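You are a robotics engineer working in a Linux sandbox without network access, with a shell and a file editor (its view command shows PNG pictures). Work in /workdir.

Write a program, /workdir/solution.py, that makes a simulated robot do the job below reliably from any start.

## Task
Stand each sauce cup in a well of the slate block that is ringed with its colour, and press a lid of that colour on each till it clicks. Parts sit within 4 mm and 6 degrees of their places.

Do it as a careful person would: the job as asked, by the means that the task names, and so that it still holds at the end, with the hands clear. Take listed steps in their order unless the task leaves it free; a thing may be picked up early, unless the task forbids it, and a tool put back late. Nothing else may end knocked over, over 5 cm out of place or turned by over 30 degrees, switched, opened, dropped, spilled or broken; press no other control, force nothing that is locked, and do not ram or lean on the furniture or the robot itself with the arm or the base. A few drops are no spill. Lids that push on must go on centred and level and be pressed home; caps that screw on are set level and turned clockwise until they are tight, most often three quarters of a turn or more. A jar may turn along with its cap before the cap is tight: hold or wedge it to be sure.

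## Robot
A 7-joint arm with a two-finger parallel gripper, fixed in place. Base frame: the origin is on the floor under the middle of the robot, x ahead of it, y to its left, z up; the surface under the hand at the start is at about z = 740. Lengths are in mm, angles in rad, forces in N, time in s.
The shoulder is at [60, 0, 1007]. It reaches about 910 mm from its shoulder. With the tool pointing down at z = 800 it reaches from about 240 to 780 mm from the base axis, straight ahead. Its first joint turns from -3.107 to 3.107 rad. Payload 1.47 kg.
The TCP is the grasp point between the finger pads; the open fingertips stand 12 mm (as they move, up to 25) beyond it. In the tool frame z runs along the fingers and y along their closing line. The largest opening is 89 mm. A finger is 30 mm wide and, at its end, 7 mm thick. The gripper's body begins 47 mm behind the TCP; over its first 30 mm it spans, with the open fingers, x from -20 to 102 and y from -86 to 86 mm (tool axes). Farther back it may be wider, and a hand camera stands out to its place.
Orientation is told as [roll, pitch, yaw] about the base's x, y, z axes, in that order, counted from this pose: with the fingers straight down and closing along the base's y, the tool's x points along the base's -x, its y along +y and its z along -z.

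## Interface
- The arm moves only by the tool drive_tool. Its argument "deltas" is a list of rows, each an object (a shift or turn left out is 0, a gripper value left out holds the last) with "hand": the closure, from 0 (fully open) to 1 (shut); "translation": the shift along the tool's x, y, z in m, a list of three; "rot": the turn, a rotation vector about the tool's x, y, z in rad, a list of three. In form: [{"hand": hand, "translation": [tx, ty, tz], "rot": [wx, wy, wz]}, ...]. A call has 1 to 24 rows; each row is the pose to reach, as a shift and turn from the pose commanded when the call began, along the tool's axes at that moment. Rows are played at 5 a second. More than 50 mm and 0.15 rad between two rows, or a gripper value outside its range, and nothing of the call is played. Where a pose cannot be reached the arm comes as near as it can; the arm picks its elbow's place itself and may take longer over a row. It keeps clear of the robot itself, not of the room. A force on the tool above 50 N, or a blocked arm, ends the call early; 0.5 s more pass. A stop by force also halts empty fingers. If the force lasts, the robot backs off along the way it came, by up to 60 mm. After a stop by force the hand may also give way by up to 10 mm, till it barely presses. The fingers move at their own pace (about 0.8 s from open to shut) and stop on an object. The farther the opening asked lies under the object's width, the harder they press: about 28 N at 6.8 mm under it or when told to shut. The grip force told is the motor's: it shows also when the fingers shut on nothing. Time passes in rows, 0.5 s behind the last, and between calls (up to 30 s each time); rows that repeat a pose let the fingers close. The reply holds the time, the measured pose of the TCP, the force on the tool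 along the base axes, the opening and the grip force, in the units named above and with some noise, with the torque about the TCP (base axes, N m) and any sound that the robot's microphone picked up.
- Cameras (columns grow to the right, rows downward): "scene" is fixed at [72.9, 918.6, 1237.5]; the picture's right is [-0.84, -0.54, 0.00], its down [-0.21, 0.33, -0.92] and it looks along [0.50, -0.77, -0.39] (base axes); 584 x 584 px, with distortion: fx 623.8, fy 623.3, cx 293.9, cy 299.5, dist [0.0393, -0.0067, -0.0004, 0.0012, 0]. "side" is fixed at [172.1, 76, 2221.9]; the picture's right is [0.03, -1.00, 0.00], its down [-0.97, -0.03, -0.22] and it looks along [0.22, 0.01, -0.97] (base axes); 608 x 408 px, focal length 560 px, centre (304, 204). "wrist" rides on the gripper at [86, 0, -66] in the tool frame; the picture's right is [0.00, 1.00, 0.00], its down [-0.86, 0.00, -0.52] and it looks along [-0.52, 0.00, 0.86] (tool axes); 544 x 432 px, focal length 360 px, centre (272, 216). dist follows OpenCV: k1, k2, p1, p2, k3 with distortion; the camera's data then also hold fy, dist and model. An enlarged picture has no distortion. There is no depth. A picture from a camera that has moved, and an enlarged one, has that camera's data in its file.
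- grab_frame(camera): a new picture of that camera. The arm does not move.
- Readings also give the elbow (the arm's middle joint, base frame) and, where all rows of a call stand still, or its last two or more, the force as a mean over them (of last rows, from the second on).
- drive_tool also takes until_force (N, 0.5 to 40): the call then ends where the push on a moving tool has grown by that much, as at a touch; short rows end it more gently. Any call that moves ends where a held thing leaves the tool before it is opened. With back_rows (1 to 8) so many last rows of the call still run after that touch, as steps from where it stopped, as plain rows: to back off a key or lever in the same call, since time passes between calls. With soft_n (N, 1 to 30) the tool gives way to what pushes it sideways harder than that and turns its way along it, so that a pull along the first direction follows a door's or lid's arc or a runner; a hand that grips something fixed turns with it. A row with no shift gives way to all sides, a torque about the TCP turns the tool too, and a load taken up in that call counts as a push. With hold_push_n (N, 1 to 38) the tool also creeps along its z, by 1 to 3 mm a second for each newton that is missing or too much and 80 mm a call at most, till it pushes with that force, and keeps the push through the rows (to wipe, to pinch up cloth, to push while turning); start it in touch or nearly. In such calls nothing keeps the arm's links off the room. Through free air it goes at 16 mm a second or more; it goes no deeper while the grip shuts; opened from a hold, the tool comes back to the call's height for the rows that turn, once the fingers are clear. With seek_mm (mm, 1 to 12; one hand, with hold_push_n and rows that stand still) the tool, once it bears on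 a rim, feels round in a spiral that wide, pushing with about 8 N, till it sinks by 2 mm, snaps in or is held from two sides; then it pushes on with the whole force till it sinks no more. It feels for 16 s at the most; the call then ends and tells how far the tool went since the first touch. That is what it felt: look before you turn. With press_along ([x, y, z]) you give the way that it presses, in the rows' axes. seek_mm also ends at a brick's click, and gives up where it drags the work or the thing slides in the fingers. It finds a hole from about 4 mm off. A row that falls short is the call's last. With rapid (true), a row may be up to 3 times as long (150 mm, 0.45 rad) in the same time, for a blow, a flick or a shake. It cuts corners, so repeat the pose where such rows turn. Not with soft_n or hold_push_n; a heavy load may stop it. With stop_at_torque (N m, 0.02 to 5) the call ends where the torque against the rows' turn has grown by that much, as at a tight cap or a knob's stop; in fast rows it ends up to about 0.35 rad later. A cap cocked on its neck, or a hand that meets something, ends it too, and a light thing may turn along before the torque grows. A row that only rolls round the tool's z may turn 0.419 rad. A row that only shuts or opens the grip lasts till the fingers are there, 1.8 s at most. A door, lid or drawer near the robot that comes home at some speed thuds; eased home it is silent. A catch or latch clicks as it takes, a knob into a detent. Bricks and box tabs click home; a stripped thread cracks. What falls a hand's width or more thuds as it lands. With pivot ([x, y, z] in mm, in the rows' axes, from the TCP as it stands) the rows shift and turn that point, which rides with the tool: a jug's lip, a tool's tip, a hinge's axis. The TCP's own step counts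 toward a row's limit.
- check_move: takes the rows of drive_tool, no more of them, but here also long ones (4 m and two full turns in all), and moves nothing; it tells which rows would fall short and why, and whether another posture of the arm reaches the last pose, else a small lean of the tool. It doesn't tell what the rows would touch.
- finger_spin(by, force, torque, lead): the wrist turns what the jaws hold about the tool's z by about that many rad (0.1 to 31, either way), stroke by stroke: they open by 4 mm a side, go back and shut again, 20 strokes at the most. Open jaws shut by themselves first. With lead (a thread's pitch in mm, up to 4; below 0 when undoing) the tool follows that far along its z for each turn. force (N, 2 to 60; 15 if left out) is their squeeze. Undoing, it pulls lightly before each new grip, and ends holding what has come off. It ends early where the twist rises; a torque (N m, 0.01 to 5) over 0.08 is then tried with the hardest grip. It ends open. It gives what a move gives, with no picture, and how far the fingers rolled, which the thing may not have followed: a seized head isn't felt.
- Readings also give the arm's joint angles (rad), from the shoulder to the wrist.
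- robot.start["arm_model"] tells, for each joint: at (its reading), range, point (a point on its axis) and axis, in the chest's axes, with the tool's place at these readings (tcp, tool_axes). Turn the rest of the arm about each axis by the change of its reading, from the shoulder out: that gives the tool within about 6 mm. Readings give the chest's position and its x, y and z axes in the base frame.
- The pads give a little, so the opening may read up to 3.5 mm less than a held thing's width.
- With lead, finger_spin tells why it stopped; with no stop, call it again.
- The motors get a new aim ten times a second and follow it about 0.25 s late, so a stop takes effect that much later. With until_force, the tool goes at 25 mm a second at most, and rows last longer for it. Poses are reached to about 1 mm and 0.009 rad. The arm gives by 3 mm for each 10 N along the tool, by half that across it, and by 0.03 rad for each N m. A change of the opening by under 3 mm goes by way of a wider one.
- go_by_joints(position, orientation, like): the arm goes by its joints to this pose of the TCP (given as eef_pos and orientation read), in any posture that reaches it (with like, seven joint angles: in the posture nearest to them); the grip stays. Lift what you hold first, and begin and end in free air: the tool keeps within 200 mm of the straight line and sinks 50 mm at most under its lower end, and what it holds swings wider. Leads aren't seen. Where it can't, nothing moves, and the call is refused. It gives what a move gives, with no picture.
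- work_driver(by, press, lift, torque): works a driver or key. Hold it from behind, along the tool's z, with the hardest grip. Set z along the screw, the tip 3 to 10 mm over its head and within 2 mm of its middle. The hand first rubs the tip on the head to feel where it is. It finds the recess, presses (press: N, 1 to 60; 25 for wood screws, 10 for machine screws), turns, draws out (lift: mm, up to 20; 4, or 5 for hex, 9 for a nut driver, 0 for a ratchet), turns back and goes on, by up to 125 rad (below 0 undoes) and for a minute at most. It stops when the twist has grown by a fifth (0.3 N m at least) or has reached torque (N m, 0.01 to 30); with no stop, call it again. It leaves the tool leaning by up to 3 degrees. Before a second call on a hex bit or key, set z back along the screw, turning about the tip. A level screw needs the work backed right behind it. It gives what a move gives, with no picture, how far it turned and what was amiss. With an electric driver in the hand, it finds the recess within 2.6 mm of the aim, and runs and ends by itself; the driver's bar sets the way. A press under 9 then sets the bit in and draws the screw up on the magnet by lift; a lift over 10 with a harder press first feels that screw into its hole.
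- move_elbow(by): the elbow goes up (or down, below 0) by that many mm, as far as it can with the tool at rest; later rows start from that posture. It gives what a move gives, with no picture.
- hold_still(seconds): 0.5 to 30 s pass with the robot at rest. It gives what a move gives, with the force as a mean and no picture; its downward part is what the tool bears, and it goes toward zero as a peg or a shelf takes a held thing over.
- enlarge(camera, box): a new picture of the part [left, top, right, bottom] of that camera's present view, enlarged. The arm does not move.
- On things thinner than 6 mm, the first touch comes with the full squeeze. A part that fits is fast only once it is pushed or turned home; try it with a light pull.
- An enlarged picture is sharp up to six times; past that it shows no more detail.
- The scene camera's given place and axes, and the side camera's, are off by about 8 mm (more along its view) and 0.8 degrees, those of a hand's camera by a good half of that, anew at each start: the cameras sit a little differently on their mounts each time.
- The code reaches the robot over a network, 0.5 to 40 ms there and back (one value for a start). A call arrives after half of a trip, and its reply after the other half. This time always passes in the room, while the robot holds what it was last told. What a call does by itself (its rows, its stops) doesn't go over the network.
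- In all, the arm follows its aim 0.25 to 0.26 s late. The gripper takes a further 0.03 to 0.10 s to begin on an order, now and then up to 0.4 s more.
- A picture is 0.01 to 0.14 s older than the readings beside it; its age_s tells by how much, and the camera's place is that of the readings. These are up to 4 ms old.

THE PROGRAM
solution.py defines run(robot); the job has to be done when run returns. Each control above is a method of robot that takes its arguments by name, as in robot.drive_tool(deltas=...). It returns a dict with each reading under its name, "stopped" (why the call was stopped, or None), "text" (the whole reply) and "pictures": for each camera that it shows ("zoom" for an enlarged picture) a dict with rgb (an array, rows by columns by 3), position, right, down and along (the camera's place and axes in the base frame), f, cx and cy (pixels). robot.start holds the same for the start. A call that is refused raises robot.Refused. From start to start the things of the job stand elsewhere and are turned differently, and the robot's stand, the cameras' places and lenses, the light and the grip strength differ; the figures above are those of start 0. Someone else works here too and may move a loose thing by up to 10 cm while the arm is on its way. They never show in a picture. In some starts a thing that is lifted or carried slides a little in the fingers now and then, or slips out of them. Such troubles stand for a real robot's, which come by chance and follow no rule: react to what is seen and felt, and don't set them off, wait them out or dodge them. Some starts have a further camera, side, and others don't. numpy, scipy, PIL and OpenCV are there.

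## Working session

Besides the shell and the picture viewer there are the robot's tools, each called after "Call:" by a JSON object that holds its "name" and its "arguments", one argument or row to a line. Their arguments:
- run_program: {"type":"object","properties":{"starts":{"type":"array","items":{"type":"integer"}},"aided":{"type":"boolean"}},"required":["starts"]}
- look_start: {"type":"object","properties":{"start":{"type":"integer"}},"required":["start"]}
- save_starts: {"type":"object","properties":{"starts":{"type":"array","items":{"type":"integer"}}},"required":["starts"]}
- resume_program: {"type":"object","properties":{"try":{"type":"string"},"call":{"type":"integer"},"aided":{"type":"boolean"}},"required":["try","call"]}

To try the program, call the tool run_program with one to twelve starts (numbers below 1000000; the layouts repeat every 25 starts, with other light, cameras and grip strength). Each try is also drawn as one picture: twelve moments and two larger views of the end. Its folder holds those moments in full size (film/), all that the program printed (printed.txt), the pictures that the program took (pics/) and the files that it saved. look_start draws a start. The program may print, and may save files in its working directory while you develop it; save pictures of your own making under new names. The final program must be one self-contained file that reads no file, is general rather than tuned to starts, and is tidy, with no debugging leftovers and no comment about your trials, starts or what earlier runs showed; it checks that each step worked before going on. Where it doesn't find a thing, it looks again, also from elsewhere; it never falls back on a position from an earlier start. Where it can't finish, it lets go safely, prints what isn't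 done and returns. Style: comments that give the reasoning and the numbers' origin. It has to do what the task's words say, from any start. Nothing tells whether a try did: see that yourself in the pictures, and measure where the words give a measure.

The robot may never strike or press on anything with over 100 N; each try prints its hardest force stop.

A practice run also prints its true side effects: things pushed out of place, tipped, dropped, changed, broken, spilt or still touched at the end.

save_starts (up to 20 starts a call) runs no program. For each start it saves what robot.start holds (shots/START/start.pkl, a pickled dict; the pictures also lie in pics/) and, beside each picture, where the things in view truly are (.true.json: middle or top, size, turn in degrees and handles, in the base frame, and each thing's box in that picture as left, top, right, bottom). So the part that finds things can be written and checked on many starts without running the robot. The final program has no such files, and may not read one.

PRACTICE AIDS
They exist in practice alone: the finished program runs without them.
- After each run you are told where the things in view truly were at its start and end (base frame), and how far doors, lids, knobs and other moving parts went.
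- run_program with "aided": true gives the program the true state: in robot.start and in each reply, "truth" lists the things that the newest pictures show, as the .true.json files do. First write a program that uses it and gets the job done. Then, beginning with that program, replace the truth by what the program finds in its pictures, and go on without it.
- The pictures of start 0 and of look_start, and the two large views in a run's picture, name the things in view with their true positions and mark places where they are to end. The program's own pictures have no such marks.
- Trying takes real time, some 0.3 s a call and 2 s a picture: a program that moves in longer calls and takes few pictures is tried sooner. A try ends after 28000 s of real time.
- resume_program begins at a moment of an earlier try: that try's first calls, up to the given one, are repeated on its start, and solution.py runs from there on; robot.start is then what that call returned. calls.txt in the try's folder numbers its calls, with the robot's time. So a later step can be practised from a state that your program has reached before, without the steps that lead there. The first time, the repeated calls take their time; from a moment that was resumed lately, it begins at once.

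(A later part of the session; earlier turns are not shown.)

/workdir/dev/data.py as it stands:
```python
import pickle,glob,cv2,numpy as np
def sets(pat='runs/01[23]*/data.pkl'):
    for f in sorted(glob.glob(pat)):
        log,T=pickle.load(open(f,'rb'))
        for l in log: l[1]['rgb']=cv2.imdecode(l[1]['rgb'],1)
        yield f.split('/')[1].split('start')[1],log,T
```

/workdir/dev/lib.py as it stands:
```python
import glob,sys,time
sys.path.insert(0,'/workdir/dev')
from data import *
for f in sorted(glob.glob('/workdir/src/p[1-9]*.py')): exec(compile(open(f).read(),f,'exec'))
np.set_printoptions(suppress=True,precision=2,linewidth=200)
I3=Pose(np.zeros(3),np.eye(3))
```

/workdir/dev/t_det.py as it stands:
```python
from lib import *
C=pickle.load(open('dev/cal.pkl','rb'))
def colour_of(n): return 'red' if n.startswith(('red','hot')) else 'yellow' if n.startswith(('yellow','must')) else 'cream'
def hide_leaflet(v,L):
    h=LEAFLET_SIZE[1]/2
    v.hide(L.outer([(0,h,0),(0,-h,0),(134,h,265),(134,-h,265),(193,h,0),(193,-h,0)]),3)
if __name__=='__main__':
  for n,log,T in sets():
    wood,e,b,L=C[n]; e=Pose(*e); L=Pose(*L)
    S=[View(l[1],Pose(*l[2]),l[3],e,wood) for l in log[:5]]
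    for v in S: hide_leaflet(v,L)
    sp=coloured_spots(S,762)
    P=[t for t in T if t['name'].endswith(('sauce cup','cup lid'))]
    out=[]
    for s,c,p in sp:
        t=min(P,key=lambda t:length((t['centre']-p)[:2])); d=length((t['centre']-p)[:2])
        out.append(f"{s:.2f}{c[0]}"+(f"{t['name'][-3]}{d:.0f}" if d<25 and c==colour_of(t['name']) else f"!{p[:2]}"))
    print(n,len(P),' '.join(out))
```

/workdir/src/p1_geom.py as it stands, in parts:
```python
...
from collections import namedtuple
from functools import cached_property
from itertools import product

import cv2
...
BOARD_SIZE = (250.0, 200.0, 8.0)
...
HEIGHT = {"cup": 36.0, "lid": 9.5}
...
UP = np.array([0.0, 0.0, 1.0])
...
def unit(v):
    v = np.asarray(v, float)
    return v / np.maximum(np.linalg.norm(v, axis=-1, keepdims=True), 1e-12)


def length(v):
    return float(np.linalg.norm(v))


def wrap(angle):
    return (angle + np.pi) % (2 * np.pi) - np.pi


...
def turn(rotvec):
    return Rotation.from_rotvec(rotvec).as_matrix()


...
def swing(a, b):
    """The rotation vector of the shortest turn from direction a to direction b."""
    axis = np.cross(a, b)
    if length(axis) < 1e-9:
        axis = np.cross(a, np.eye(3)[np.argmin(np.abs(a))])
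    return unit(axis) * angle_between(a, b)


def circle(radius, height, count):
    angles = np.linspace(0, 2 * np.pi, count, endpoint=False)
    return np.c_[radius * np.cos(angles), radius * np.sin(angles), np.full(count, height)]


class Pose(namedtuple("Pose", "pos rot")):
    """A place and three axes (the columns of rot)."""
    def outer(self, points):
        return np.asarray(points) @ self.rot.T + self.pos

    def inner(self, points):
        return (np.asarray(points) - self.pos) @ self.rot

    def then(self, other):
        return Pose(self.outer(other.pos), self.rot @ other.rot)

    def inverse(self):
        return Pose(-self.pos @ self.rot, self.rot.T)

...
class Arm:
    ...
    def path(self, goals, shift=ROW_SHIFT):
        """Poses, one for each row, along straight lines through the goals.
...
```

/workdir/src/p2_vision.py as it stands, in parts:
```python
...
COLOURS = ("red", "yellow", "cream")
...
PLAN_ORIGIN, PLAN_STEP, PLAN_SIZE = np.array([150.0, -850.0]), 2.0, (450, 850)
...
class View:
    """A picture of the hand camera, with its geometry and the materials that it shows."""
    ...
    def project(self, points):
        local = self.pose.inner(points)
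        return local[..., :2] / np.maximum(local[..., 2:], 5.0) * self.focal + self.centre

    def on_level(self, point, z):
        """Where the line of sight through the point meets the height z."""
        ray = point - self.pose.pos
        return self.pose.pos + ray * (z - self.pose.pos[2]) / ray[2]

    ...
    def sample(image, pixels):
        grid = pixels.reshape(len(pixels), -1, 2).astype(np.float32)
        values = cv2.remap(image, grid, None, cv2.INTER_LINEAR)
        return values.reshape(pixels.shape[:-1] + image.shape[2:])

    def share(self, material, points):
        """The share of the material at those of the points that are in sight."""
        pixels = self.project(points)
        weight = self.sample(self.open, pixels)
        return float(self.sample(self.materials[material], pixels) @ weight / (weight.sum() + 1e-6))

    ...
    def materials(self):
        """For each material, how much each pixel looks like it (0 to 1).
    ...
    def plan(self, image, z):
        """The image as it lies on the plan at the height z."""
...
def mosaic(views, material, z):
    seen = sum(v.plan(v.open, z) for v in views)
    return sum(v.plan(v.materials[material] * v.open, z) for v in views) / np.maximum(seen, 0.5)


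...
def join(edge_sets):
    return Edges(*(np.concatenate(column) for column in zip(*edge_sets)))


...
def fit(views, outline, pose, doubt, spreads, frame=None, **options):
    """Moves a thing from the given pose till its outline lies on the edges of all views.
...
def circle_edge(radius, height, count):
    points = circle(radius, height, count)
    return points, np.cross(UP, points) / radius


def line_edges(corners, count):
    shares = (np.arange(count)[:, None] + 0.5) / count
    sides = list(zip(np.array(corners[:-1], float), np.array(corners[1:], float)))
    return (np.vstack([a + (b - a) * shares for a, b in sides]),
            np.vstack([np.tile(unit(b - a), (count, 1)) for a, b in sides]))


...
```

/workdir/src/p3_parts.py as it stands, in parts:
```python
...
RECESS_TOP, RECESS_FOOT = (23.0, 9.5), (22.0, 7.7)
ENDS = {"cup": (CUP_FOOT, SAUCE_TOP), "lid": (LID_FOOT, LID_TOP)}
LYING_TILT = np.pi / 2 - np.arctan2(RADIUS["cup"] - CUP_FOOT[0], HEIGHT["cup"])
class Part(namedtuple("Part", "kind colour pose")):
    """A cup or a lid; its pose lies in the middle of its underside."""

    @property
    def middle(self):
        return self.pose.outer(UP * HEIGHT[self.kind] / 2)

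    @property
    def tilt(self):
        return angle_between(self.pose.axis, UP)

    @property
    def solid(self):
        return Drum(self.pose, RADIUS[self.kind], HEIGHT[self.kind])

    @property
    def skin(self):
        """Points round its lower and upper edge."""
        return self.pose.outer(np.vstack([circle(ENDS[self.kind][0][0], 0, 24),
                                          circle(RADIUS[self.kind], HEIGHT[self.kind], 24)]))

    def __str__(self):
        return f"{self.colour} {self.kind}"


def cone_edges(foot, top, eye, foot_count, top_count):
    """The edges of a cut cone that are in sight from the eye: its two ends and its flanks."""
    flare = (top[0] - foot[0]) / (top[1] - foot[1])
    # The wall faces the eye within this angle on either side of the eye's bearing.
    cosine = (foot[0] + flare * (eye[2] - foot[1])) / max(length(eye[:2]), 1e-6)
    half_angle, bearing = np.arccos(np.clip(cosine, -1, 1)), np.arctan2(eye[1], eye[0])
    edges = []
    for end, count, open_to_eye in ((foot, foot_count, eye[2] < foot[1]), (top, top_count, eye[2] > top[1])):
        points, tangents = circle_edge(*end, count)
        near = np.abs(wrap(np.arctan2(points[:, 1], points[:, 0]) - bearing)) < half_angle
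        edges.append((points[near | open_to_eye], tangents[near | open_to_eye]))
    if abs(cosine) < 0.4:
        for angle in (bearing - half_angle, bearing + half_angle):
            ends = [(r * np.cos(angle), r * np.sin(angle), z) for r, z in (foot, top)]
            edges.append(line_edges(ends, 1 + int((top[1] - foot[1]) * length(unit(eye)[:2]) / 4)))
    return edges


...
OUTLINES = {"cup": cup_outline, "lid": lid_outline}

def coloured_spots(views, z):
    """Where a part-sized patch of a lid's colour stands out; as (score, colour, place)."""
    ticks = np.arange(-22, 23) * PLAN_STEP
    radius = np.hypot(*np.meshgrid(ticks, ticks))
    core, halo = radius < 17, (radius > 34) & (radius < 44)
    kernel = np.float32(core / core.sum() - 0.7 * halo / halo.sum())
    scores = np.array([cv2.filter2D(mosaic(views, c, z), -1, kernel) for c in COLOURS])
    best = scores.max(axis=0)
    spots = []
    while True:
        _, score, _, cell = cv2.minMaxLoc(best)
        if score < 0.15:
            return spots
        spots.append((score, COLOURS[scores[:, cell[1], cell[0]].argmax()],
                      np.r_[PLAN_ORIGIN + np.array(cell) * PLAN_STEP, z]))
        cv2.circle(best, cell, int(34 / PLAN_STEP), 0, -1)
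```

```bash
cd /workdir && python3 - <<'E'
s=open('src/p3_parts.py').read()
s=s[:s.index("def coloured_spots")]
s+='''def fit_part(views, part, spreads, doubt=(10, 10, 6, 0.3, 0.3, 0.3), axes=np.eye(3)):
    """Fits a part to the views; gives its new self and the share of its outline that shows.

    It turns about the middle of its top face, whose place the pictures tell best.
    """
    frame = Pose(part.face, axes)
    pose, score = fit(views, OUTLINES[part.kind], part.pose, np.array(doubt), spreads, frame)
    return part._replace(pose=pose), score


def disc_scores(shares, seen, core, halo):
    """How much more of a colour there is within the radius core than in the band halo."""
    ticks = np.arange(-(halo[1] // PLAN_STEP), halo[1] // PLAN_STEP + 1) * PLAN_STEP
    radius = np.hypot(*np.meshgrid(ticks, ticks))
    means = []
    for area, least in ((radius < core, 0.7), ((radius > halo[0]) & (radius < halo[1]), 0.1)):
        kernel = np.float32(area / area.sum())
        means.append(cv2.filter2D(shares, -1, kernel) / np.maximum(cv2.filter2D(seen, -1, kernel), least))
    return means[0] - means[1]


def coloured_spots(views, z, least):
    """Where a part-sized patch of one of the colours stands out; as (colour, place)."""
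    seen = np.minimum(sum(v.plan(v.open, z) for v in views), 1)
    scores = np.array([disc_scores(mosaic(views, c, z), seen, 17, (34, 44)) for c in COLOURS])
    best = scores.max(axis=0)
    while True:
        _, score, _, cell = cv2.minMaxLoc(best)
        if score < least:
            return
        yield COLOURS[scores[:, cell[1], cell[0]].argmax()], np.r_[PLAN_ORIGIN + np.array(cell) * PLAN_STEP, z]
        cv2.circle(best, cell, int(34 / PLAN_STEP), 0, -1)


def centre_of_patch(views, colour, place, radius, reach=20.0):
    """The middle of a level disc of that colour within reach of the place."""
    cells = int((reach + radius + 8) / PLAN_STEP)
    ticks = np.arange(-cells, cells + 1) * PLAN_STEP
    x, y = np.meshgrid(ticks, ticks)
    grid = place + np.dstack([x, y, 0 * x])
    pixels = [v.project(grid) for v in views]
    seen = sum(v.sample(v.open, p) for v, p in zip(views, pixels))
    shares = sum(v.sample(v.materials[colour], p) * v.sample(v.open, p) for v, p in zip(views, pixels))
    scores = disc_scores(shares / np.maximum(seen, 0.5), np.minimum(seen, 1), radius, (radius, radius + 8))
    scores -= 0.02 * (np.hypot(x, y) / reach) ** 2 + (np.hypot(x, y) > reach)
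    return grid.reshape(-1, 3)[scores.argmax()]


def part_at(kind, colour, point, height, axis=UP):
    """A part whose axis passes through the point at the given height over its underside."""
    return Part(kind, colour, Pose(point - axis * height, turn(swing(UP, axis))))


def recognise(views, colour, place, floors):
    """Tells what makes a spot of colour, trying each way that a part can rest on the floors."""
    views = [v for v in views if v.sees(place)]
    if not views:
        return None, 0.0

    def best_of(guesses):
        fits = [fit_part(views, guess, (5, 3, 2, 1.2)) for guess in guesses]
        return max(((part, score * np.clip((part.skin[:, 2].min() - floors[0] + 9) / 6, 0, 1))
                    for part, score in fits), key=lambda found: found[1])

    standing = []
    for kind, floor in product(ENDS, floors):
        radius, height = ENDS[kind][1]
        near = np.mean([v.on_level(place, floor + height) for v in views], axis=0)
        standing.append(part_at(kind, colour, centre_of_patch(views, colour, near, radius), height))
    found = best_of(standing)
    if found[1] < 0.6:
        axes = circle(np.sin(LYING_TILT), np.cos(LYING_TILT), 12)
        lying = []
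        for floor in floors:
            near = np.mean([v.on_level(place, floor + 20) for v in views], axis=0)
            centre = centre_of_patch(views, colour, near, 20)
            lying += [part_at("cup", colour, centre, 16, axis) for axis in axes]
        found = max(found, best_of(lying), key=lambda f: f[1])
    return found
'''
s=s.replace('''    @property
    def tilt(self):''','''    @property
    def face(self):
        """The middle of the sauce's or the lid's top."""
        return self.pose.outer(UP * ENDS[self.kind][1][1])

    @property
    def tilt(self):''')
open('src/p3_parts.py','w').write(s)
s=open('src/p2_vision.py').read()
s=s.replace('''    def share(self, material''','''    def sees(self, point):
        return self.sample(self.open, self.project([point]))[0] > 0.5

    def share(self, material''')
open('src/p2_vision.py','w').write(s)
s=open('dev/t_det.py').read()
s=s[:s.index("if __name__")]+'''
if __name__=='__main__':
  R=[];R2=[]
  for n,log,T in sets():
    wood,e,b,L=C[n]; e=Pose(*e); L=Pose(*L); z=b[0][2]
    S=[View(l[1],Pose(*l[2]),l[3],e,wood) for l in log[:5]]
    for v in S: hide_leaflet(v,L)
    t0=time.time()
    P=[t for t in T if t['name'].endswith(('sauce cup','cup lid'))]
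    out=[]; fs=[]; k=0
    for c,p in coloured_spots(S,762,.42):
        t=min(P,key=lambda t:length((t['centre']-p)[:2])); d=length((t['centre']-p)[:2])
        part,sc=recognise(S,c,p,[z,z+9])
        if d>25: fs.append(round(float(sc),2)); continue
        k+=1
        err=part.middle-t['centre']; te=np.degrees(part.tilt)-t['tilt']
        R.append((part.kind=='cup',*err,te,sc))
        if part.kind!=t['name'][-3:] or length(err)>3 or abs(te)>6 or sc<.45: out.append(f"\\n    S {t['name']} T{t['tilt']} {part} {err} {te:.0f} {sc:.2f} n{sum(v.sees(p) for v in S)}")
        V=[View(l[1],Pose(*l[2]),l[3],e,wood) for l in log if l[0]==(t['name'],tuple(t['centre']))][1:]
        if V:
            part,sc=fit_part([v for v in S if v.sees(p)]+V+V,part,(3,2,1,.7))
            err=part.middle-t['centre']; te=np.degrees(part.tilt)-t['tilt']
            R2.append((part.kind=='cup',*err,te,sc))
            if length(err)>2 or abs(te)>3.5 or sc<.4: out.append(f"\\n    C {t['name']} T{t['tilt']} {part} {err} {te:.0f} {sc:.2f}")
    print(n,k,'false',len(fs),sorted(fs)[-3:],round(time.time()-t0,1),''.join(out))
  for r in (R,R2):
    r=np.array(r)
    for k in (0,1): print(r[r[:,0]==k].mean(0),r[r[:,0]==k].std(0))
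'''
open('dev/t_det.py','w').write(s)
E
python3 dev/t_det.py | head -90
```

```text
1 12 false 8 [0.69, 0.7, 0.74] 3.3 
    S red cup lid T9 red lid [ 1.84 -0.03 -2.53] -4 0.61 n2
    C red cup lid T9 red lid [ 1.37  0.56 -0.3 ] -4 0.48
    S red cup lid T15 red lid [ 1.52  1.36 -3.2 ] -6 0.52 n2
    C red cup lid T15 red lid [ 1.33  1.48 -2.69] -4 0.57
    S mustard sauce cup T0 yellow cup [ 1.61 -0.59 -7.  ] 11 0.64 n2
    C mustard sauce cup T0 yellow cup [ 0.39 -1.5  -2.32] 11 0.49
12 12 false 1 [0.25] 2.2 
    S red cup lid T0 red lid [ 0.04  0.27 -0.93] 6 0.70 n2
    S red cup lid T0 red cup [-8.74 -5.19 17.34] 89 0.28 n2
    S yellow cup lid T0 yellow cup [-10.44   4.58  18.6 ] 75 0.28 n3
    C yellow cup lid T0 yellow cup [-9.2   4.44 16.53] 74 0.15
102 12 false 12 [0.4, 0.58, 0.76] 3.5 
    S red cup lid T0 red cup [-10.62   4.27  14.42] 14 0.48 n2
    C red cup lid T0 red cup [-9.44  3.41 12.97] 16 0.29
103 12 false 15 [0.57, 0.73, 0.74] 4.9 
    S red cup lid T0 red lid [ 0.5   0.99 -0.72] 8 0.60 n3
    S yellow cup lid T0 yellow lid [0.19 1.17 1.29] 10 0.68 n2
    S red cup lid T0 red lid [0.33 0.46 0.22] 1 0.43 n3
106 12 false 7 [0.65, 0.71, 0.74] 3.6 
    S red cup lid T0 red cup [-7.65  6.91 14.2 ] 15 0.35 n2
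    C red cup lid T0 red cup [-5.5   5.07 12.7 ] 22 0.21
    S yellow cup lid T13 yellow lid [ 0.31 -0.25 -3.57] -5 0.58 n3
    C yellow cup lid T13 yellow lid [ 0.44 -0.27 -3.07] -2 0.45
107 12 false 10 [0.33, 0.52, 0.74] 3.4 
    S red cup lid T13 red lid [-0.54 -0.72 -2.16] -8 0.72 n2
    S hot sauce cup T17 red cup [ 0.97  0.18 -3.08] -3 0.68 n2
    C mustard sauce cup T0 yellow cup [-1.   -0.15 -1.92] 1 0.59
    S hot sauce cup T20 red cup [ 0.79  1.37 -5.91] -16 0.53 n2
    C hot sauce cup T20 red cup [ 0.01  0.79 -2.55] -9 0.42
    S cream cup lid T16 cream lid [-1.84 -0.54 -1.88] -9 0.49 n3
    C cream cup lid T16 cream lid [-1.29 -0.68 -2.91] -8 0.39
108 12 false 7 [0.35, 0.72, 0.76] 3.8 
    S red cup lid T9 red lid [-0.65 -0.2  -4.25] -6 0.49 n3
    C red cup lid T9 red lid [-0.9  -0.07 -3.35] -8 0.37
    S yellow cup lid T0 yellow lid [-0.06 -0.9  -5.07] 6 0.51 n4
    C yellow cup lid T0 yellow lid [-0.14 -0.11 -3.28] 9 0.41
    S red cup lid T0 red cup [-5.86  1.17 17.61] 65 0.32 n3
    S hot sauce cup T0 red cup [-2.64  0.17  3.72] 10 0.84 n2
    C hot sauce cup T0 red cup [-1.21 -1.09  1.29] 1 0.72
110 12 false 15 [0.69, 0.7, 0.72] 4.2 
    S cream cup lid T0 cream cup [ 3.2   0.66 32.28] 14 0.46 n1
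    C cream cup lid T0 cream cup [ 3.57 -0.41 32.03] 13 0.15
    S red cup lid T0 red lid [ 0.24 -0.21 -0.83] 7 0.61 n3
    C hot sauce cup T0 red cup [-0.58 -0.44  0.08] 4 0.62
    S tartar sauce cup T0 cream cup [-0.86 -2.12  0.43] 7 0.73 n3
112 12 false 8 [0.29, 0.29, 0.57] 3.0 
    S red cup lid T0 red cup [-15.42  -0.1   16.  ] 22 0.49 n2
    S yellow cup lid T0 yellow cup [-9.53  1.3  15.1 ] 79 0.30 n3
    C yellow cup lid T0 yellow cup [-7.61  1.71 13.61] 82 0.18
116 12 false 14 [0.7, 0.73, 0.76] 4.5 
    C tartar sauce cup T0 cream cup [0.24 0.25 2.03] 1 0.73
    S red cup lid T0 red lid [-0.06  1.46  2.32] 6 0.80 n1
    C tartar sauce cup T0 cream cup [0.24 0.13 3.77] 1 0.65
    S cream cup lid T0 cream lid [-1.24  1.6   5.11] 1 0.37 n3
    C mustard sauce cup T0 yellow cup [ 0.91 -0.15  2.08] 1 0.56
    S cream cup lid T10 cream lid [ 2.2   0.42 -1.91] -4 0.41 n3
    C cream cup lid T10 cream lid [ 0.62  1.33 -1.15] -9 0.31
    S cream cup lid T0 cream lid [0.41 1.02 3.63] 5 0.43 n3
    C cream cup lid T0 cream lid [0.5  1.29 2.6 ] 2 0.47
    S yellow cup lid T0 yellow lid [1.16 1.   2.68] 4 0.68 n3
    C yellow cup lid T0 yellow lid [1.14 0.81 2.88] 3 0.58
    C tartar sauce cup T80 cream cup [ 1.32 -0.99  4.46] 1 0.49
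    C hot sauce cup T0 red cup [0.59 0.88 2.85] 2 0.79
    S red cup lid T0 red lid [1.67 2.13 2.85] 8 0.77 n2
    C red cup lid T0 red lid [1.87 1.96 2.5 ] 8 0.52
    C hot sauce cup T0 red cup [0.47 1.16 3.58] 2 0.66
117 12 false 17 [0.68, 0.69, 0.73] 4.8 
    S red cup lid T0 red cup [-1.93  9.03 15.43] 6 0.37 n2
    C red cup lid T0 red cup [-1.45  9.03 11.9 ] 5 0.34
    S cream cup lid T0 cream lid [-0.64 -0.06 -2.97] 1 0.69 n1
    S hot sauce cup T23 red cup [ 0.17 -0.62 -4.06] -8 0.46 n3
    S red cup lid T0 red lid [ 0.23 -0.41 -3.1 ] 9 0.60 n3
    C red cup lid T0 red lid [-0.4  -0.31 -1.2 ] 6 0.48
120 11 false 19 [0.7, 0.7, 0.74] 5.6 
    S red cup lid T10 red lid [-0.24  0.23 -2.13] -9 0.56 n2
    S yellow cup lid T0 yellow lid [ 0.16 -0.4  -3.43] 6 0.49 n3
    S red cup lid T0 red cup [-7.49  1.53 16.95] 6 0.29 n3
    C red cup lid T0 red cup [-7.53  1.55 16.16] 7 0.15
121 12 false 15 [0.65, 0.68, 0.75] 4.9 
    S red cup lid T0 red lid [ 0.33 -0.52 -3.13] 9 0.59 n3
    C red cup lid T0 red lid [ 0.08 -0.51 -2.47] 7 0.51
    S cream cup lid T9 cream lid [-1.76 -0.15 -1.05] -8 0.48 n2
    C cream cup lid T9 cream lid [-0.88 -0.56 -2.71] -4 0.38
122 12 false 14 [0.67, 0.69, 0.74] 4.9 
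    S red cup lid T11 red lid [ 0.33  0.15 -4.89] -8 0.48 n2
    C red cup lid T11 red lid [-0.26  0.96 -2.46] -8 0.39
    S yellow cup lid T0 yellow lid [-0.46 -0.12 -3.01] 5 0.56 n2
    C tartar sauce cup T0 cream cup [-1.14  0.54 -1.39] 4 0.63
    S hot sauce cup T0 red cup [0.36 2.54 1.53] 9 0.74 n3
```

```bash
cd /workdir && cat >> dev/lib.py <<'E'
def tile(v,c,parts=(),R=45,N=220,txt=''):
    c=np.array(c,float); px=v.project(c); r=R*v.focal/v.pose.inner(c)[2]
    M=np.array([[2*r/N,0,px[0]-r],[0,2*r/N,px[1]-r]])
    src=(v.rgb*(0.6+0.4*v.open[...,None])).astype(np.uint8)
    im=cv2.warpAffine(src,M,(N,N),flags=cv2.INTER_CUBIC|cv2.WARP_INVERSE_MAP)
    for p,col in zip(parts,((0,255,0),(0,255,255),(255,0,255))):
        for q in (v.project(p.pose.outer(OUTLINES[p.kind](p.pose,v)[0]))-px+r)*N/2/r:
            if 0<=q[0]<N-1 and 0<=q[1]<N-1: im[int(round(q[1])),int(round(q[0]))]=col
    cv2.putText(im,txt,(2,12),0,.4,(0,255,255))
    return im
def sheet(tiles,n=7,f='dev/m.png'):
    tiles=list(tiles); tiles+=[tiles[0]*0]*(-len(tiles)%n)
    cv2.imwrite(f,np.vstack([np.hstack(tiles[i:i+n]) for i in range(0,len(tiles),n)])[...,::-1])
E
sed -i 's/^  R=\[\];R2=\[\]/  R=[];R2=[];TL=[]/; s/^        V=\[View(l\[1\]/        if (part.kind!=t["name"][-3:] or abs(te)>7) and n in ("1","12","102","107","110","121"): TL+=[tile(v,t["centre"],[part],txt=n+" T%d"%t["tilt"]) for v in S if v.sees(p)][:2]\n&/' dev/t_det.py && echo "  sheet(TL[:28])" >> dev/t_det.py && python3 dev/t_det.py | tail -4
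```

```text
[ 0.   -0.19  0.04 -0.63  1.74  0.61] [0.   0.77 0.63 1.85 4.18 0.09]
[ 1.   -0.85  0.32  1.96  5.77  0.71] [ 0.    2.89  1.6   6.15 15.8   0.15]
[ 0.   -0.14  0.09 -0.45  0.21  0.6 ] [0.   0.63 0.54 1.19 2.8  0.1 ]
[ 1.   -0.49  0.32  1.49  3.44  0.64] [ 0.    1.96  1.37  5.12 11.86  0.16]
```

View /workdir/dev/m.png

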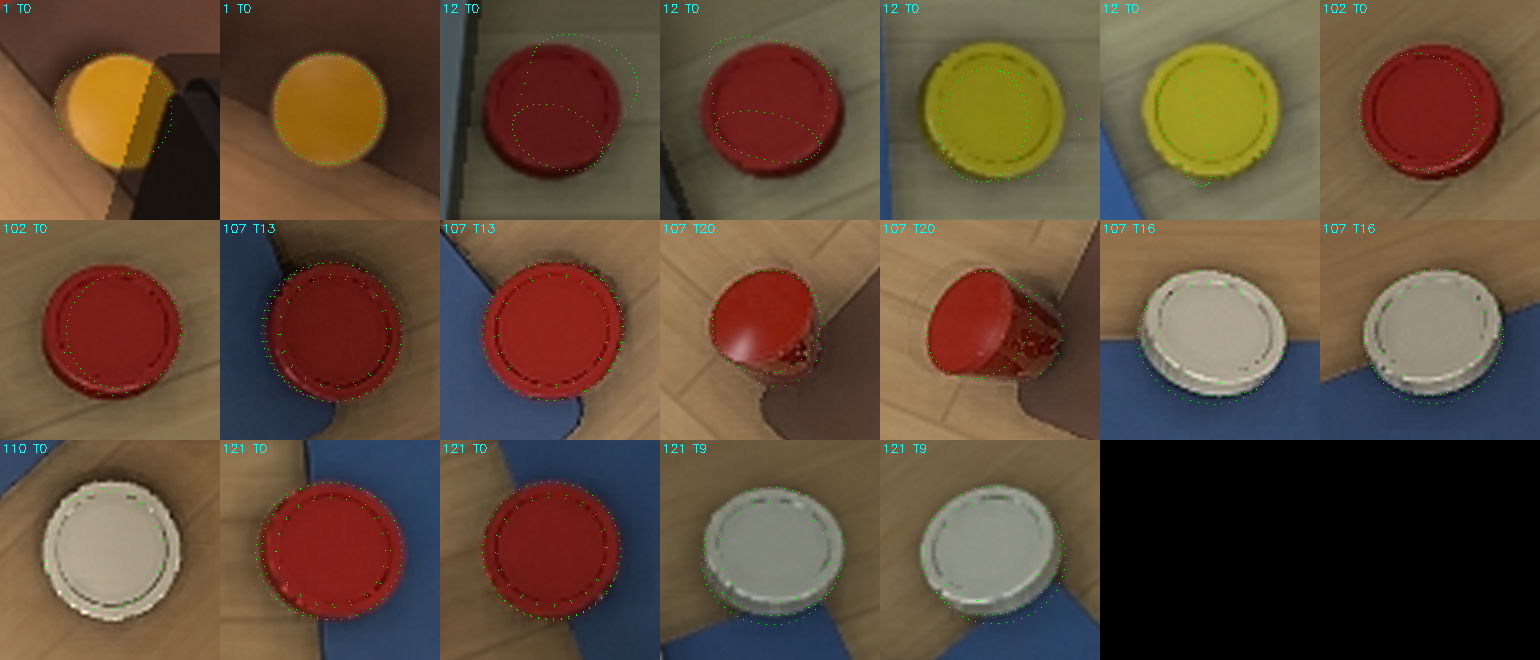

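```bash
cd /workdir && python3 - <<'E'
s=open('src/p3_parts.py').read()
a=s.index("def cone_edges"); b=s.index("def disc_scores")
s=s[:a]+'''def part_outline(kind, detailed, pose, view):
    """The edges of a part that are in sight: the two ends and the flanks of a cut cone.

    A lid's inner edges lie close to its rim and would mislead a wide search, so they are
    given only in the detailed outline.
    """
    eye = pose.inner(view.pose.pos)
    foot, top = ENDS[kind]
    flare = (top[0] - foot[0]) / (top[1] - foot[1])
    # The wall faces the eye within this angle on either side of the eye's bearing.
    cosine = (foot[0] + flare * (eye[2] - foot[1])) / max(length(eye[:2]), 1e-6)
    half_angle, bearing = np.arccos(np.clip(cosine, -1, 1)), np.arctan2(eye[1], eye[0])
    # Seen from above, a cup's foot lies in its own shade and is given fewer points.
    foot_count = 24 if kind == "cup" and unit(eye)[2] > 0.6 else 56
    edges = []
    for end, count, face_shows in ((foot, foot_count, eye[2] < foot[1]), (top, 56, eye[2] > top[1])):
        points, tangents = circle_edge(*end, count)
        wall_shows = np.abs(wrap(np.arctan2(points[:, 1], points[:, 0]) - bearing)) < half_angle
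        shows = wall_shows | face_shows if detailed or kind == "cup" else wall_shows ^ face_shows
        edges.append((points[shows], tangents[shows]))
    if abs(cosine) < 0.6:
        for angle in (bearing - half_angle, bearing + half_angle):
            ends = [(r * np.cos(angle), r * np.sin(angle), z) for r, z in (foot, top)]
            edges.append(line_edges(ends, 1 + int((top[1] - foot[1]) * length(unit(eye)[:2]) / 4)))
    if detailed and kind == "lid" and eye[2] > HEIGHT["lid"]:
        edges += [circle_edge(*RECESS_TOP, 20), circle_edge(*RECESS_FOOT, 20)]
    return tuple(np.vstack(column) for column in zip(*edges))


def fit_part(views, part, spreads, doubt=(10, 10, 6, 0.2, 0.2, 0.2), axes=np.eye(3)):
    """Fits a part to the views; gives its new self and the share of its outline that shows.

    It turns about the middle of its top face, whose place the pictures tell best.
    """
    outline = partial(part_outline, part.kind, spreads[0] <= 1.5)
    pose, score = fit(views, outline, part.pose, np.array(doubt), spreads, Pose(part.face, axes))
    return part._replace(pose=pose), score


def best_fit(views, guesses, **freedom):
    """Fits each guess roughly, then the three best in detail; gives the winner and its score."""
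    rough = sorted((fit_part(views, guess, (4, 3, 2), **freedom) for guess in guesses), key=itemgetter(1))
    return max((fit_part(views, part, (1.5, 1, 1), **freedom) for part, _ in rough[-3:]), key=itemgetter(1))


def tilted_guesses(part, angle):
    """The part itself, and tipped by the angle to six sides about the middle of its face."""
    hinge = Pose(part.face, part.pose.rot)
    turns = [Pose(np.zeros(3), turn(axis)) for axis in circle(angle, 0, 6)]
    return [part] + [part._replace(pose=hinge.then(t).then(hinge.inverse()).then(part.pose)) for t in turns]


'''+s[b:]
a=s.index("def recognise")
s=s[:a]+'''def recognise(views, colour, place, floor):
    """Tells what makes a spot of colour by trying each way that a part can rest on the floor."""
    def centre(height, radius):
        near = np.mean([v.on_level(place, floor + height) for v in views], axis=0)
        return centre_of_patch(views, colour, near, radius)

    found = []
    for kind, (_, (radius, height)) in ENDS.items():
        # On a board's edge a part tilts by the board's height over about its own radius.
        guess = part_at(kind, colour, centre(height + BOARD_SIZE[2] / 2, radius), height)
        found.append(best_fit(views, tilted_guesses(guess, 0.8 * BOARD_SIZE[2] / radius)))
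    if max(score for _, score in found) < 0.6:
        middle = centre(23, 20)
        found.append(best_fit(views, [part_at("cup", colour, middle, 16, axis)
                                      for axis in circle(np.sin(LYING_TILT), np.cos(LYING_TILT), 16)]))
    return max(found, key=itemgetter(1))
'''
open('src/p3_parts.py','w').write(s)
s=open('src/p1_geom.py').read()
s=s.replace("from functools import cached_property\nfrom itertools import product\n","from functools import cached_property, partial\nfrom itertools import product\nfrom operator import itemgetter\n")
open('src/p1_geom.py','w').write(s)
s=open('dev/t_det.py').read()
s=s.replace("[z,z+9]","z").replace("fit_part([v for v in S if v.sees(p)]+V+V,part,(3,2,1,.7))","best_fit([v for v in S if v.sees(p)][:2]+V+V,tilted_guesses(part,.12))").replace("recognise(S,","recognise([v for v in S if v.sees(p)],")
s=s.replace("        part,sc=recognise(","        if not any(v.sees(p) for v in S): continue\n        part,sc=recognise(")
s=s.replace("if d>25: fs.append(round(float(sc),2)); continue","if d>25:\n            fs.append(round(float(sc),2))\n            if sc>.5 and len(TL)<10: TL+=[tile(v,p,[part],txt=n+' F %.2f'%sc) for v in S if v.sees(p)][:1]\n            continue").replace(' and n in ("1","12","102","107","110","121")','')
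open('dev/t_det.py','w').write(s)
E
python3 dev/t_det.py | head -70
```

```text
Traceback (most recent call last):
  File "/workdir/dev/t_det.py", line 29, in <module>
    if (part.kind!=t["name"][-3:] or abs(te)>7): TL+=[tile(v,t["centre"],[part],txt=n+" T%d"%t["tilt"]) for v in S if v.sees(p)][:2]
                                                      ~~~~^^^^^^^^^^^^^^^^^^^^^^^^^^^^^^^^^^^^^^^^^^^^^
  File "/workdir/dev/lib.py", line 13, in tile
    for q in (v.project(p.pose.outer(OUTLINES[p.kind](p.pose,v)[0]))-px+r)*N/2/r:
                                     ^^^^^^^^
NameError: name 'OUTLINES' is not defined
```

View /workdir/dev/m.png

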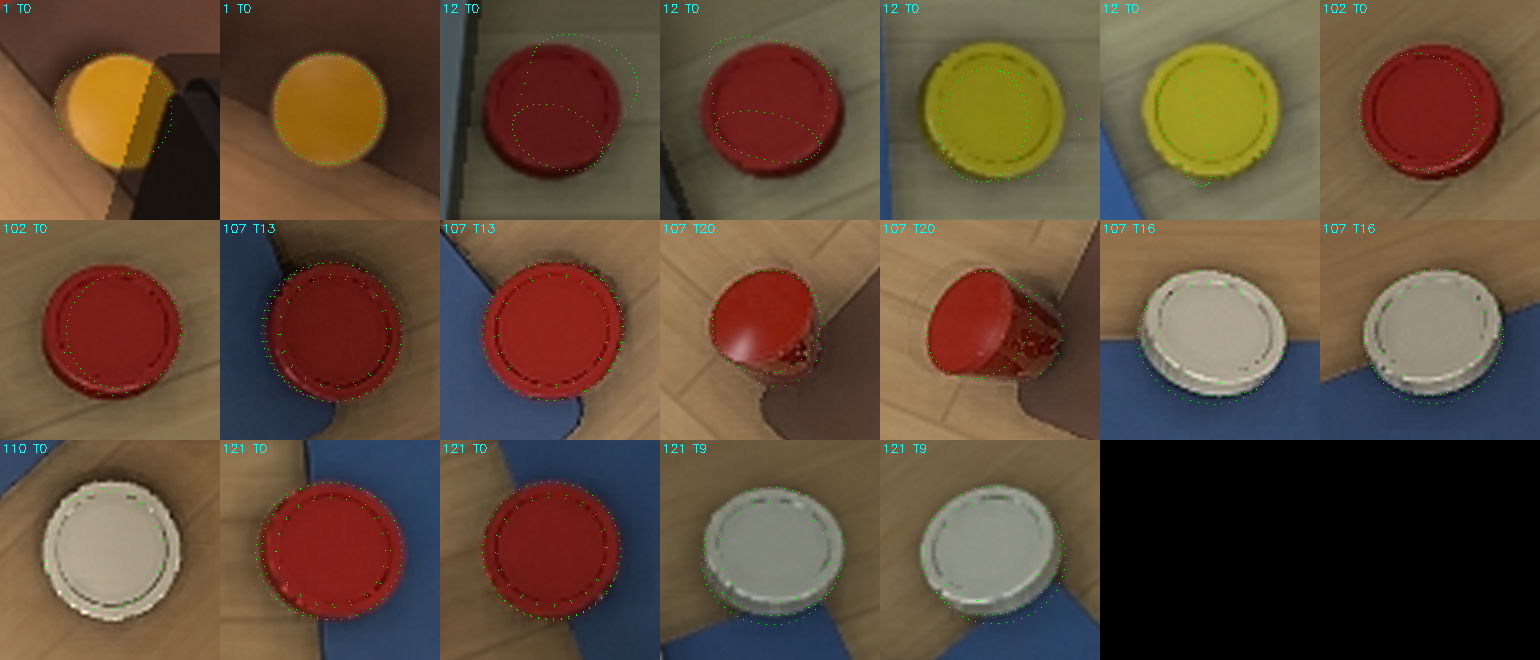

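```bash
cd /workdir && sed -i 's/OUTLINES\[p.kind\](p.pose,v)/part_outline(p.kind,True,p.pose,v)/' dev/lib.py && python3 dev/t_det.py | head -70
```

```text
1 12 false 8 [0.71, 0.74, 0.79] 6.5 
    S yellow cup lid T0 yellow lid [ 0.79 -0.    0.97] 6 0.51 n3
    S mustard sauce cup T0 yellow cup [-1.16  4.02 -4.46] 20 0.61 n2
    S cream cup lid T0 cream lid [ 0.26 -0.52  7.19] 17 0.46 n3
    C cream cup lid T0 cream lid [-0.15 -0.96  3.53] 11 0.49
12 12 false 1 [0.24] 4.5 
    S red cup lid T0 red lid [ 0.1   0.63 -0.11] 6 0.68 n2
    S red cup lid T0 red lid [ 1.59 -0.4  -2.66] 1 0.51 n2
    S cream cup lid T0 cream lid [0.63 0.17 1.44] 9 0.46 n3
    S cream cup lid T9 cream lid [-0.68  0.52  3.1 ] 11 0.48 n2
    C cream cup lid T9 cream lid [-0.87 -0.02  3.6 ] 11 0.46
102 12 false 12 [0.34, 0.72, 0.79] 6.1 
    S mustard sauce cup T0 yellow cup [-0.74 -0.11  0.61] 8 0.54 n2
    C mustard sauce cup T0 yellow cup [-0.49  0.4   0.38] 5 0.62
    S cream cup lid T0 cream lid [-1.42  0.43  0.17] 9 0.54 n2
    C cream cup lid T0 cream lid [-1.26 -0.04  2.95] 11 0.53
103 12 false 15 [0.62, 0.68, 0.74] 7.8 
    S mustard sauce cup T0 yellow cup [ 0.93  0.68 -2.76] 8 0.62 n2
    S red cup lid T0 red lid [0.87 0.22 0.42] 3 0.42 n3
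    S cream cup lid T0 cream lid [-0.03  0.04  3.79] 14 0.48 n2
    C cream cup lid T0 cream lid [-0.37  0.08  3.02] 11 0.49
    S cream cup lid T0 cream lid [-0.01  1.15  4.29] 11 0.51 n2
    C cream cup lid T0 cream lid [0.05 0.96 2.95] 11 0.52
106 12 false 7 [0.61, 0.63, 0.63] 6.4 
    S cream cup lid T0 cream lid [0.17 0.32 2.51] 10 0.45 n3
    C cream cup lid T0 cream lid [0.55 0.49 1.32] 11 0.57
107 12 false 10 [0.29, 0.29, 0.7] 6.6 
    S hot sauce cup T17 red cup [ 1.01  0.39 -2.92] -1 0.70 n2
    C cream cup lid T0 cream lid [-1.12 -0.25  0.49] 7 0.55
    S mustard sauce cup T0 yellow cup [-0.27 -1.87 -0.7 ] 8 0.58 n3
    S hot sauce cup T20 red cup [ 0.76  1.02 -4.04] -4 0.63 n2
108 12 false 7 [0.29, 0.56, 0.72] 6.3 
    S cream cup lid T0 cream lid [-0.28 -0.44  1.45] 6 0.44 n3
    S red cup lid T9 red lid [-0.51 -0.49 -1.41] 0 0.42 n3
    C cream cup lid T0 cream lid [-1.77 -0.21  2.99] 10 0.51
    S yellow cup lid T0 yellow lid [-0.08 -0.81 -1.73] 7 0.46 n4
    S red cup lid T0 red lid [ 0.94 -0.24 -2.57] 4 0.41 n3
    S cream cup lid T0 cream lid [-1.68 -0.14  5.44] 16 0.47 n3
    C cream cup lid T0 cream lid [-1.86 -0.06  2.82] 11 0.49
    S hot sauce cup T0 red cup [-3.   -0.03  3.94] 11 0.81 n2
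    S hot sauce cup T0 red cup [-2.53 -1.93  4.12] 13 0.73 n2
110 12 false 15 [0.66, 0.68, 0.68] 6.4 
    S cream cup lid T0 cream lid [ 0.04 -0.63 -5.32] 5 0.69 n1
    C cream cup lid T0 cream lid [ 0.   -0.68 -1.13] 9 0.62
    S tartar sauce cup T0 cream cup [-0.89 -2.22  0.42] 7 0.69 n3
    S cream cup lid T0 cream lid [-0.19 -0.45  3.78] 12 0.49 n2
112 12 false 8 [0.25, 0.25, 0.61] 5.4 
    S yellow cup lid T0 yellow lid [-0.11 -0.85 -1.01] 8 0.51 n3
    S cream cup lid T0 cream lid [ 0.27 -0.01  1.82] 10 0.46 n3
    S cream cup lid T0 cream lid [-0.42  0.14  1.11] 16 0.54 n2
    S cream cup lid T9 cream lid [-1.42 -0.33  0.6 ] 11 0.48 n3
    C cream cup lid T9 cream lid [-1.33 -0.78  0.81] 11 0.51
    S hot sauce cup T0 red cup [-1.55  2.68 -2.61] 15 0.88 n1
116 12 false 14 [0.64, 0.71, 0.83] 6.7 
    C tartar sauce cup T0 cream cup [0.29 0.57 2.53] 1 0.83
    C tartar sauce cup T0 cream cup [0.36 0.07 3.73] 1 0.73
    S cream cup lid T0 cream lid [-1.01  0.07  5.99] 10 0.34 n3
    C mustard sauce cup T0 yellow cup [ 1.01 -0.11  2.21] 1 0.63
    S cream cup lid T0 cream lid [-0.21  0.96  5.46] 8 0.40 n3
    C cream cup lid T0 cream lid [0.31 1.37 2.67] 2 0.64
    C tartar sauce cup T80 cream cup [ 1.17 -0.84  3.94] 1 0.56
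    S hot sauce cup T0 red cup [-2.63  2.25  1.57] 18 0.87 n1
    C hot sauce cup T0 red cup [0.24 0.63 2.25] 1 0.87
    S red cup lid T0 red lid [1.6  1.79 3.03] 7 0.72 n2
    C red cup lid T0 red lid [1.66 1.39 4.79] 3 0.70
    C hot sauce cup T0 red cup [0.45 0.98 3.34] 2 0.74
117 12 false 17 [0.69, 0.7, 0.71] 7.7 
    S cream cup lid T0 cream lid [-0.69 -0.01 -3.87] 1 0.69 n1
    S hot sauce cup T0 red cup [ 0.87  2.91 -3.4 ] 15 0.65 n2
120 11 false 19 [0.72, 0.72, 0.79] 8.1 
```

View /workdir/dev/m.png

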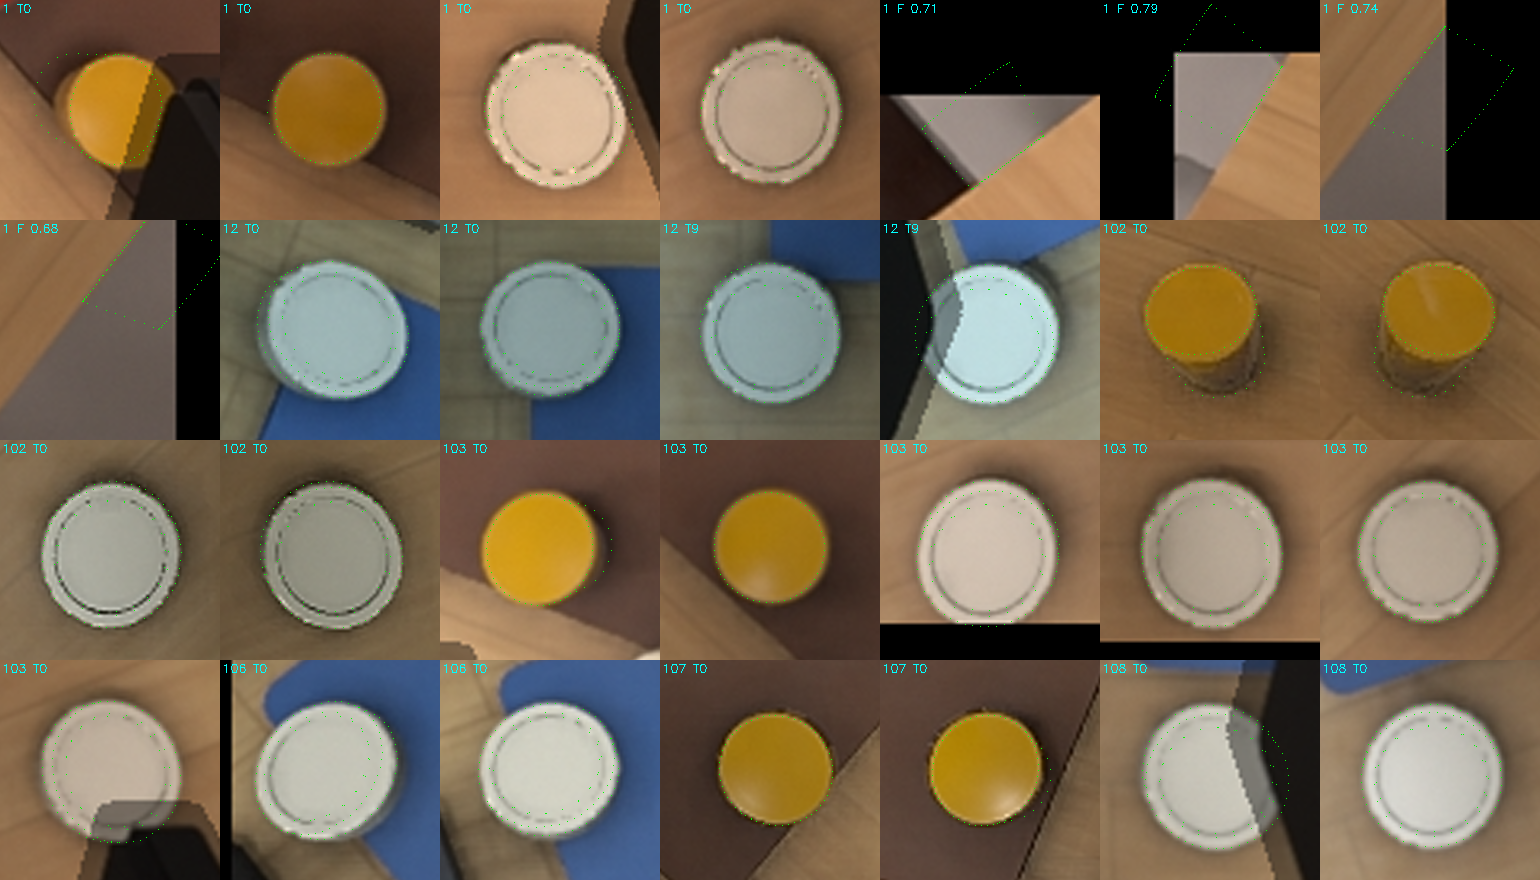

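```bash
cd /workdir && python3 - <<'E'
import sys; sys.path.insert(0,'dev')
from lib import *
print({(tuple(pickle.load(open(f'shots/{s}/start.pkl','rb'))['pictures']['wrist'].keys())) for s in range(25)})
print([np.round(np.array(pickle.load(open(f'shots/{s}/start.pkl','rb'))['chest axes'])[2][:2],4).tolist() for s in range(25)])
C=pickle.load(open('dev/cal.pkl','rb'))
for n,log,T in sets():
    wood,e,b,L=C[n]
    print(n,{(round(l[1]['f']),l[1]['cx'],l[1]['cy'],l[1]['rgb'].shape[:2]) for l in log},'dist' in log[0][1],np.degrees(Rotation.from_matrix(e[1]).as_rotvec()),np.mean([l[1]['age_s'] for l in log]).round(3))
E
head -12 runs/013_start116/log.txt | cut -c1-150
```

```text
{('position', 'right', 'down', 'along', 'f', 'cx', 'cy', 'age_s', 'rgb')}
[[0.0, 0.0], [0.0, 0.0], [0.0, 0.0], [0.0, 0.0], [0.0, 0.0], [0.0, 0.0], [0.0, 0.0], [0.0, 0.0], [0.0, 0.0], [0.0, 0.0], [0.0, 0.0], [0.0, 0.0], [0.0, 0.0], [0.0, 0.0], [0.0, 0.0], [0.0, 0.0], [0.0, 0.0], [0.0, 0.0], [0.0, 0.0], [0.0, 0.0], [0.0, 0.0], [0.0, 0.0], [0.0, 0.0], [0.0, 0.0], [0.0, 0.0]]
1 {(360, 272.0, 216.0, (432, 544)), (720, 272.0, 216.0, (432, 544))} False [-0.54 -0.27 -0.01] 0.105
12 {(360, 272.0, 216.0, (432, 544)), (720, 272.0, 216.0, (432, 544))} False [ 0.22 -0.36 -0.2 ] 0.031
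102 {(360, 272.0, 216.0, (432, 544)), (720, 272.0, 216.0, (432, 544))} False [-0.14 -0.43  0.18] 0.029
103 {(360, 272.0, 216.0, (432, 544)), (720, 272.0, 216.0, (432, 544))} False [0.09 0.17 0.03] 0.032
106 {(360, 272.0, 216.0, (432, 544)), (720, 272.0, 216.0, (432, 544))} False [0.05 0.17 0.49] 0.04
107 {(360, 272.0, 216.0, (432, 544)), (720, 272.0, 216.0, (432, 544))} False [-0.58 -0.44  0.08] 0.037
108 {(360, 272.0, 216.0, (432, 544)), (720, 272.0, 216.0, (432, 544))} False [-0.07 -0.22 -0.57] 0.032
110 {(360, 272.0, 216.0, (432, 544)), (720, 272.0, 216.0, (432, 544))} False [-0.4  -0.64 -0.06] 0.037
112 {(360, 272.0, 216.0, (432, 544)), (720, 272.0, 216.0, (432, 544))} False [-0.12 -0.04  0.45] 0.03
116 {(360, 272.0, 216.0, (432, 544)), (720, 272.0, 216.0, (432, 544))} False [ 0.29  0.64 -0.49] 0.092
117 {(360, 272.0, 216.0, (432, 544)), (720, 272.0, 216.0, (432, 544))} False [ 0.18 -0.33 -0.05] 0.03
120 {(360, 272.0, 216.0, (432, 544)), (720, 272.0, 216.0, (432, 544))} False [0.47 0.36 0.01] 0.028
121 {(360, 272.0, 216.0, (432, 544)), (720, 272.0, 216.0, (432, 544))} False [-0.35  0.02  0.13] 0.033
122 {(360, 272.0, 216.0, (432, 544)), (720, 272.0, 216.0, (432, 544))} False [-0.12  0.2  -0.05] 0.037
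[ 424.  328. 1130.] [-0.2 -0.6  0.5] -0.0 [0.487, -0.466, 0.216, 2.327, 0.201, 0.548, -0.143] [-20.8, -30.0, 1288.2] None
[ 517.  176. 1130.] [ 0.1 -1.4 -0.5] 0.0 [0.255, -0.459, 0.096, 2.34, 0.103, 0.522, -0.077] [-20.6, -13.0, 1292.3] None
[ 550.    0. 1130.] [-0.7  1.3 -0.2] 0.0 [0.014, -0.459, -0.01, 2.342, -0.009, 0.52, 0.002] [-23.7, -3.4, 1291.0] None
[ 517. -176. 1130.] [1.6 1.2 1.6] 0.0 [-0.227, -0.452, -0.12, 2.323, -0.113, 0.541, 0.093] [-21.5, 12.1, 1293.7] None
[ 424. -328. 1130.] [-2.3 -2.3  0.1] -0.0 [-0.469, -0.468, -0.239, 2.332, -0.227, 0.541, 0.162] [-23.2, 29.3, 1290.3] None
[545.  60. 961.] [2.  2.4 0.1] -1.78 [-0.74, -0.047, 1.019, 2.171, -0.524, 0.894, 2.246] [101.5, 25.7, 1301.8] None
[643.  33. 915.] [-1.  -0.4 -1.9] -0.58 [-0.705, 0.661, 1.002, 1.599, -0.583, 1.216, 0.935] [242.1, -95.0, 1219.6] None
[648. 129. 983.] [-1.1 -0.2 -0.3] 0.83 [-0.559, 0.803, 1.244, 1.351, -0.752, 1.501, -0.422] [277.0, -76.4, 1198.3] None
[578. 102. 932.] [-0.7 -0.3  1.4] 1.9 [-0.946, 0.878, 1.534, 1.806, -0.902, 1.393, -1.304] [234.6, -151.5, 1195.4] None
[ 461. -340.  849.] [ 0.5 -0.6  2.3] 1.75 [-1.806, 0.942, 1.389, 1.901, -1.009, 1.237, -1.105] [55.0, -247.8, 1170.9] None
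[ 474. -375.  846.] [ 0.5 -0.1 -1.8] 1.19 [-1.58, 1.038, 1.215, 1.485, -0.757, 1.454, -0.764] [108.6, -261.4, 1139.6] None
[ 667. -317.  854.] [-0.6 -1.6  3.1] 1.0 [-0.948, 1.134, 1.04, 0.977, -0.915, 1.429, -0.665] [259.2, -198.2, 1109.2] None
```

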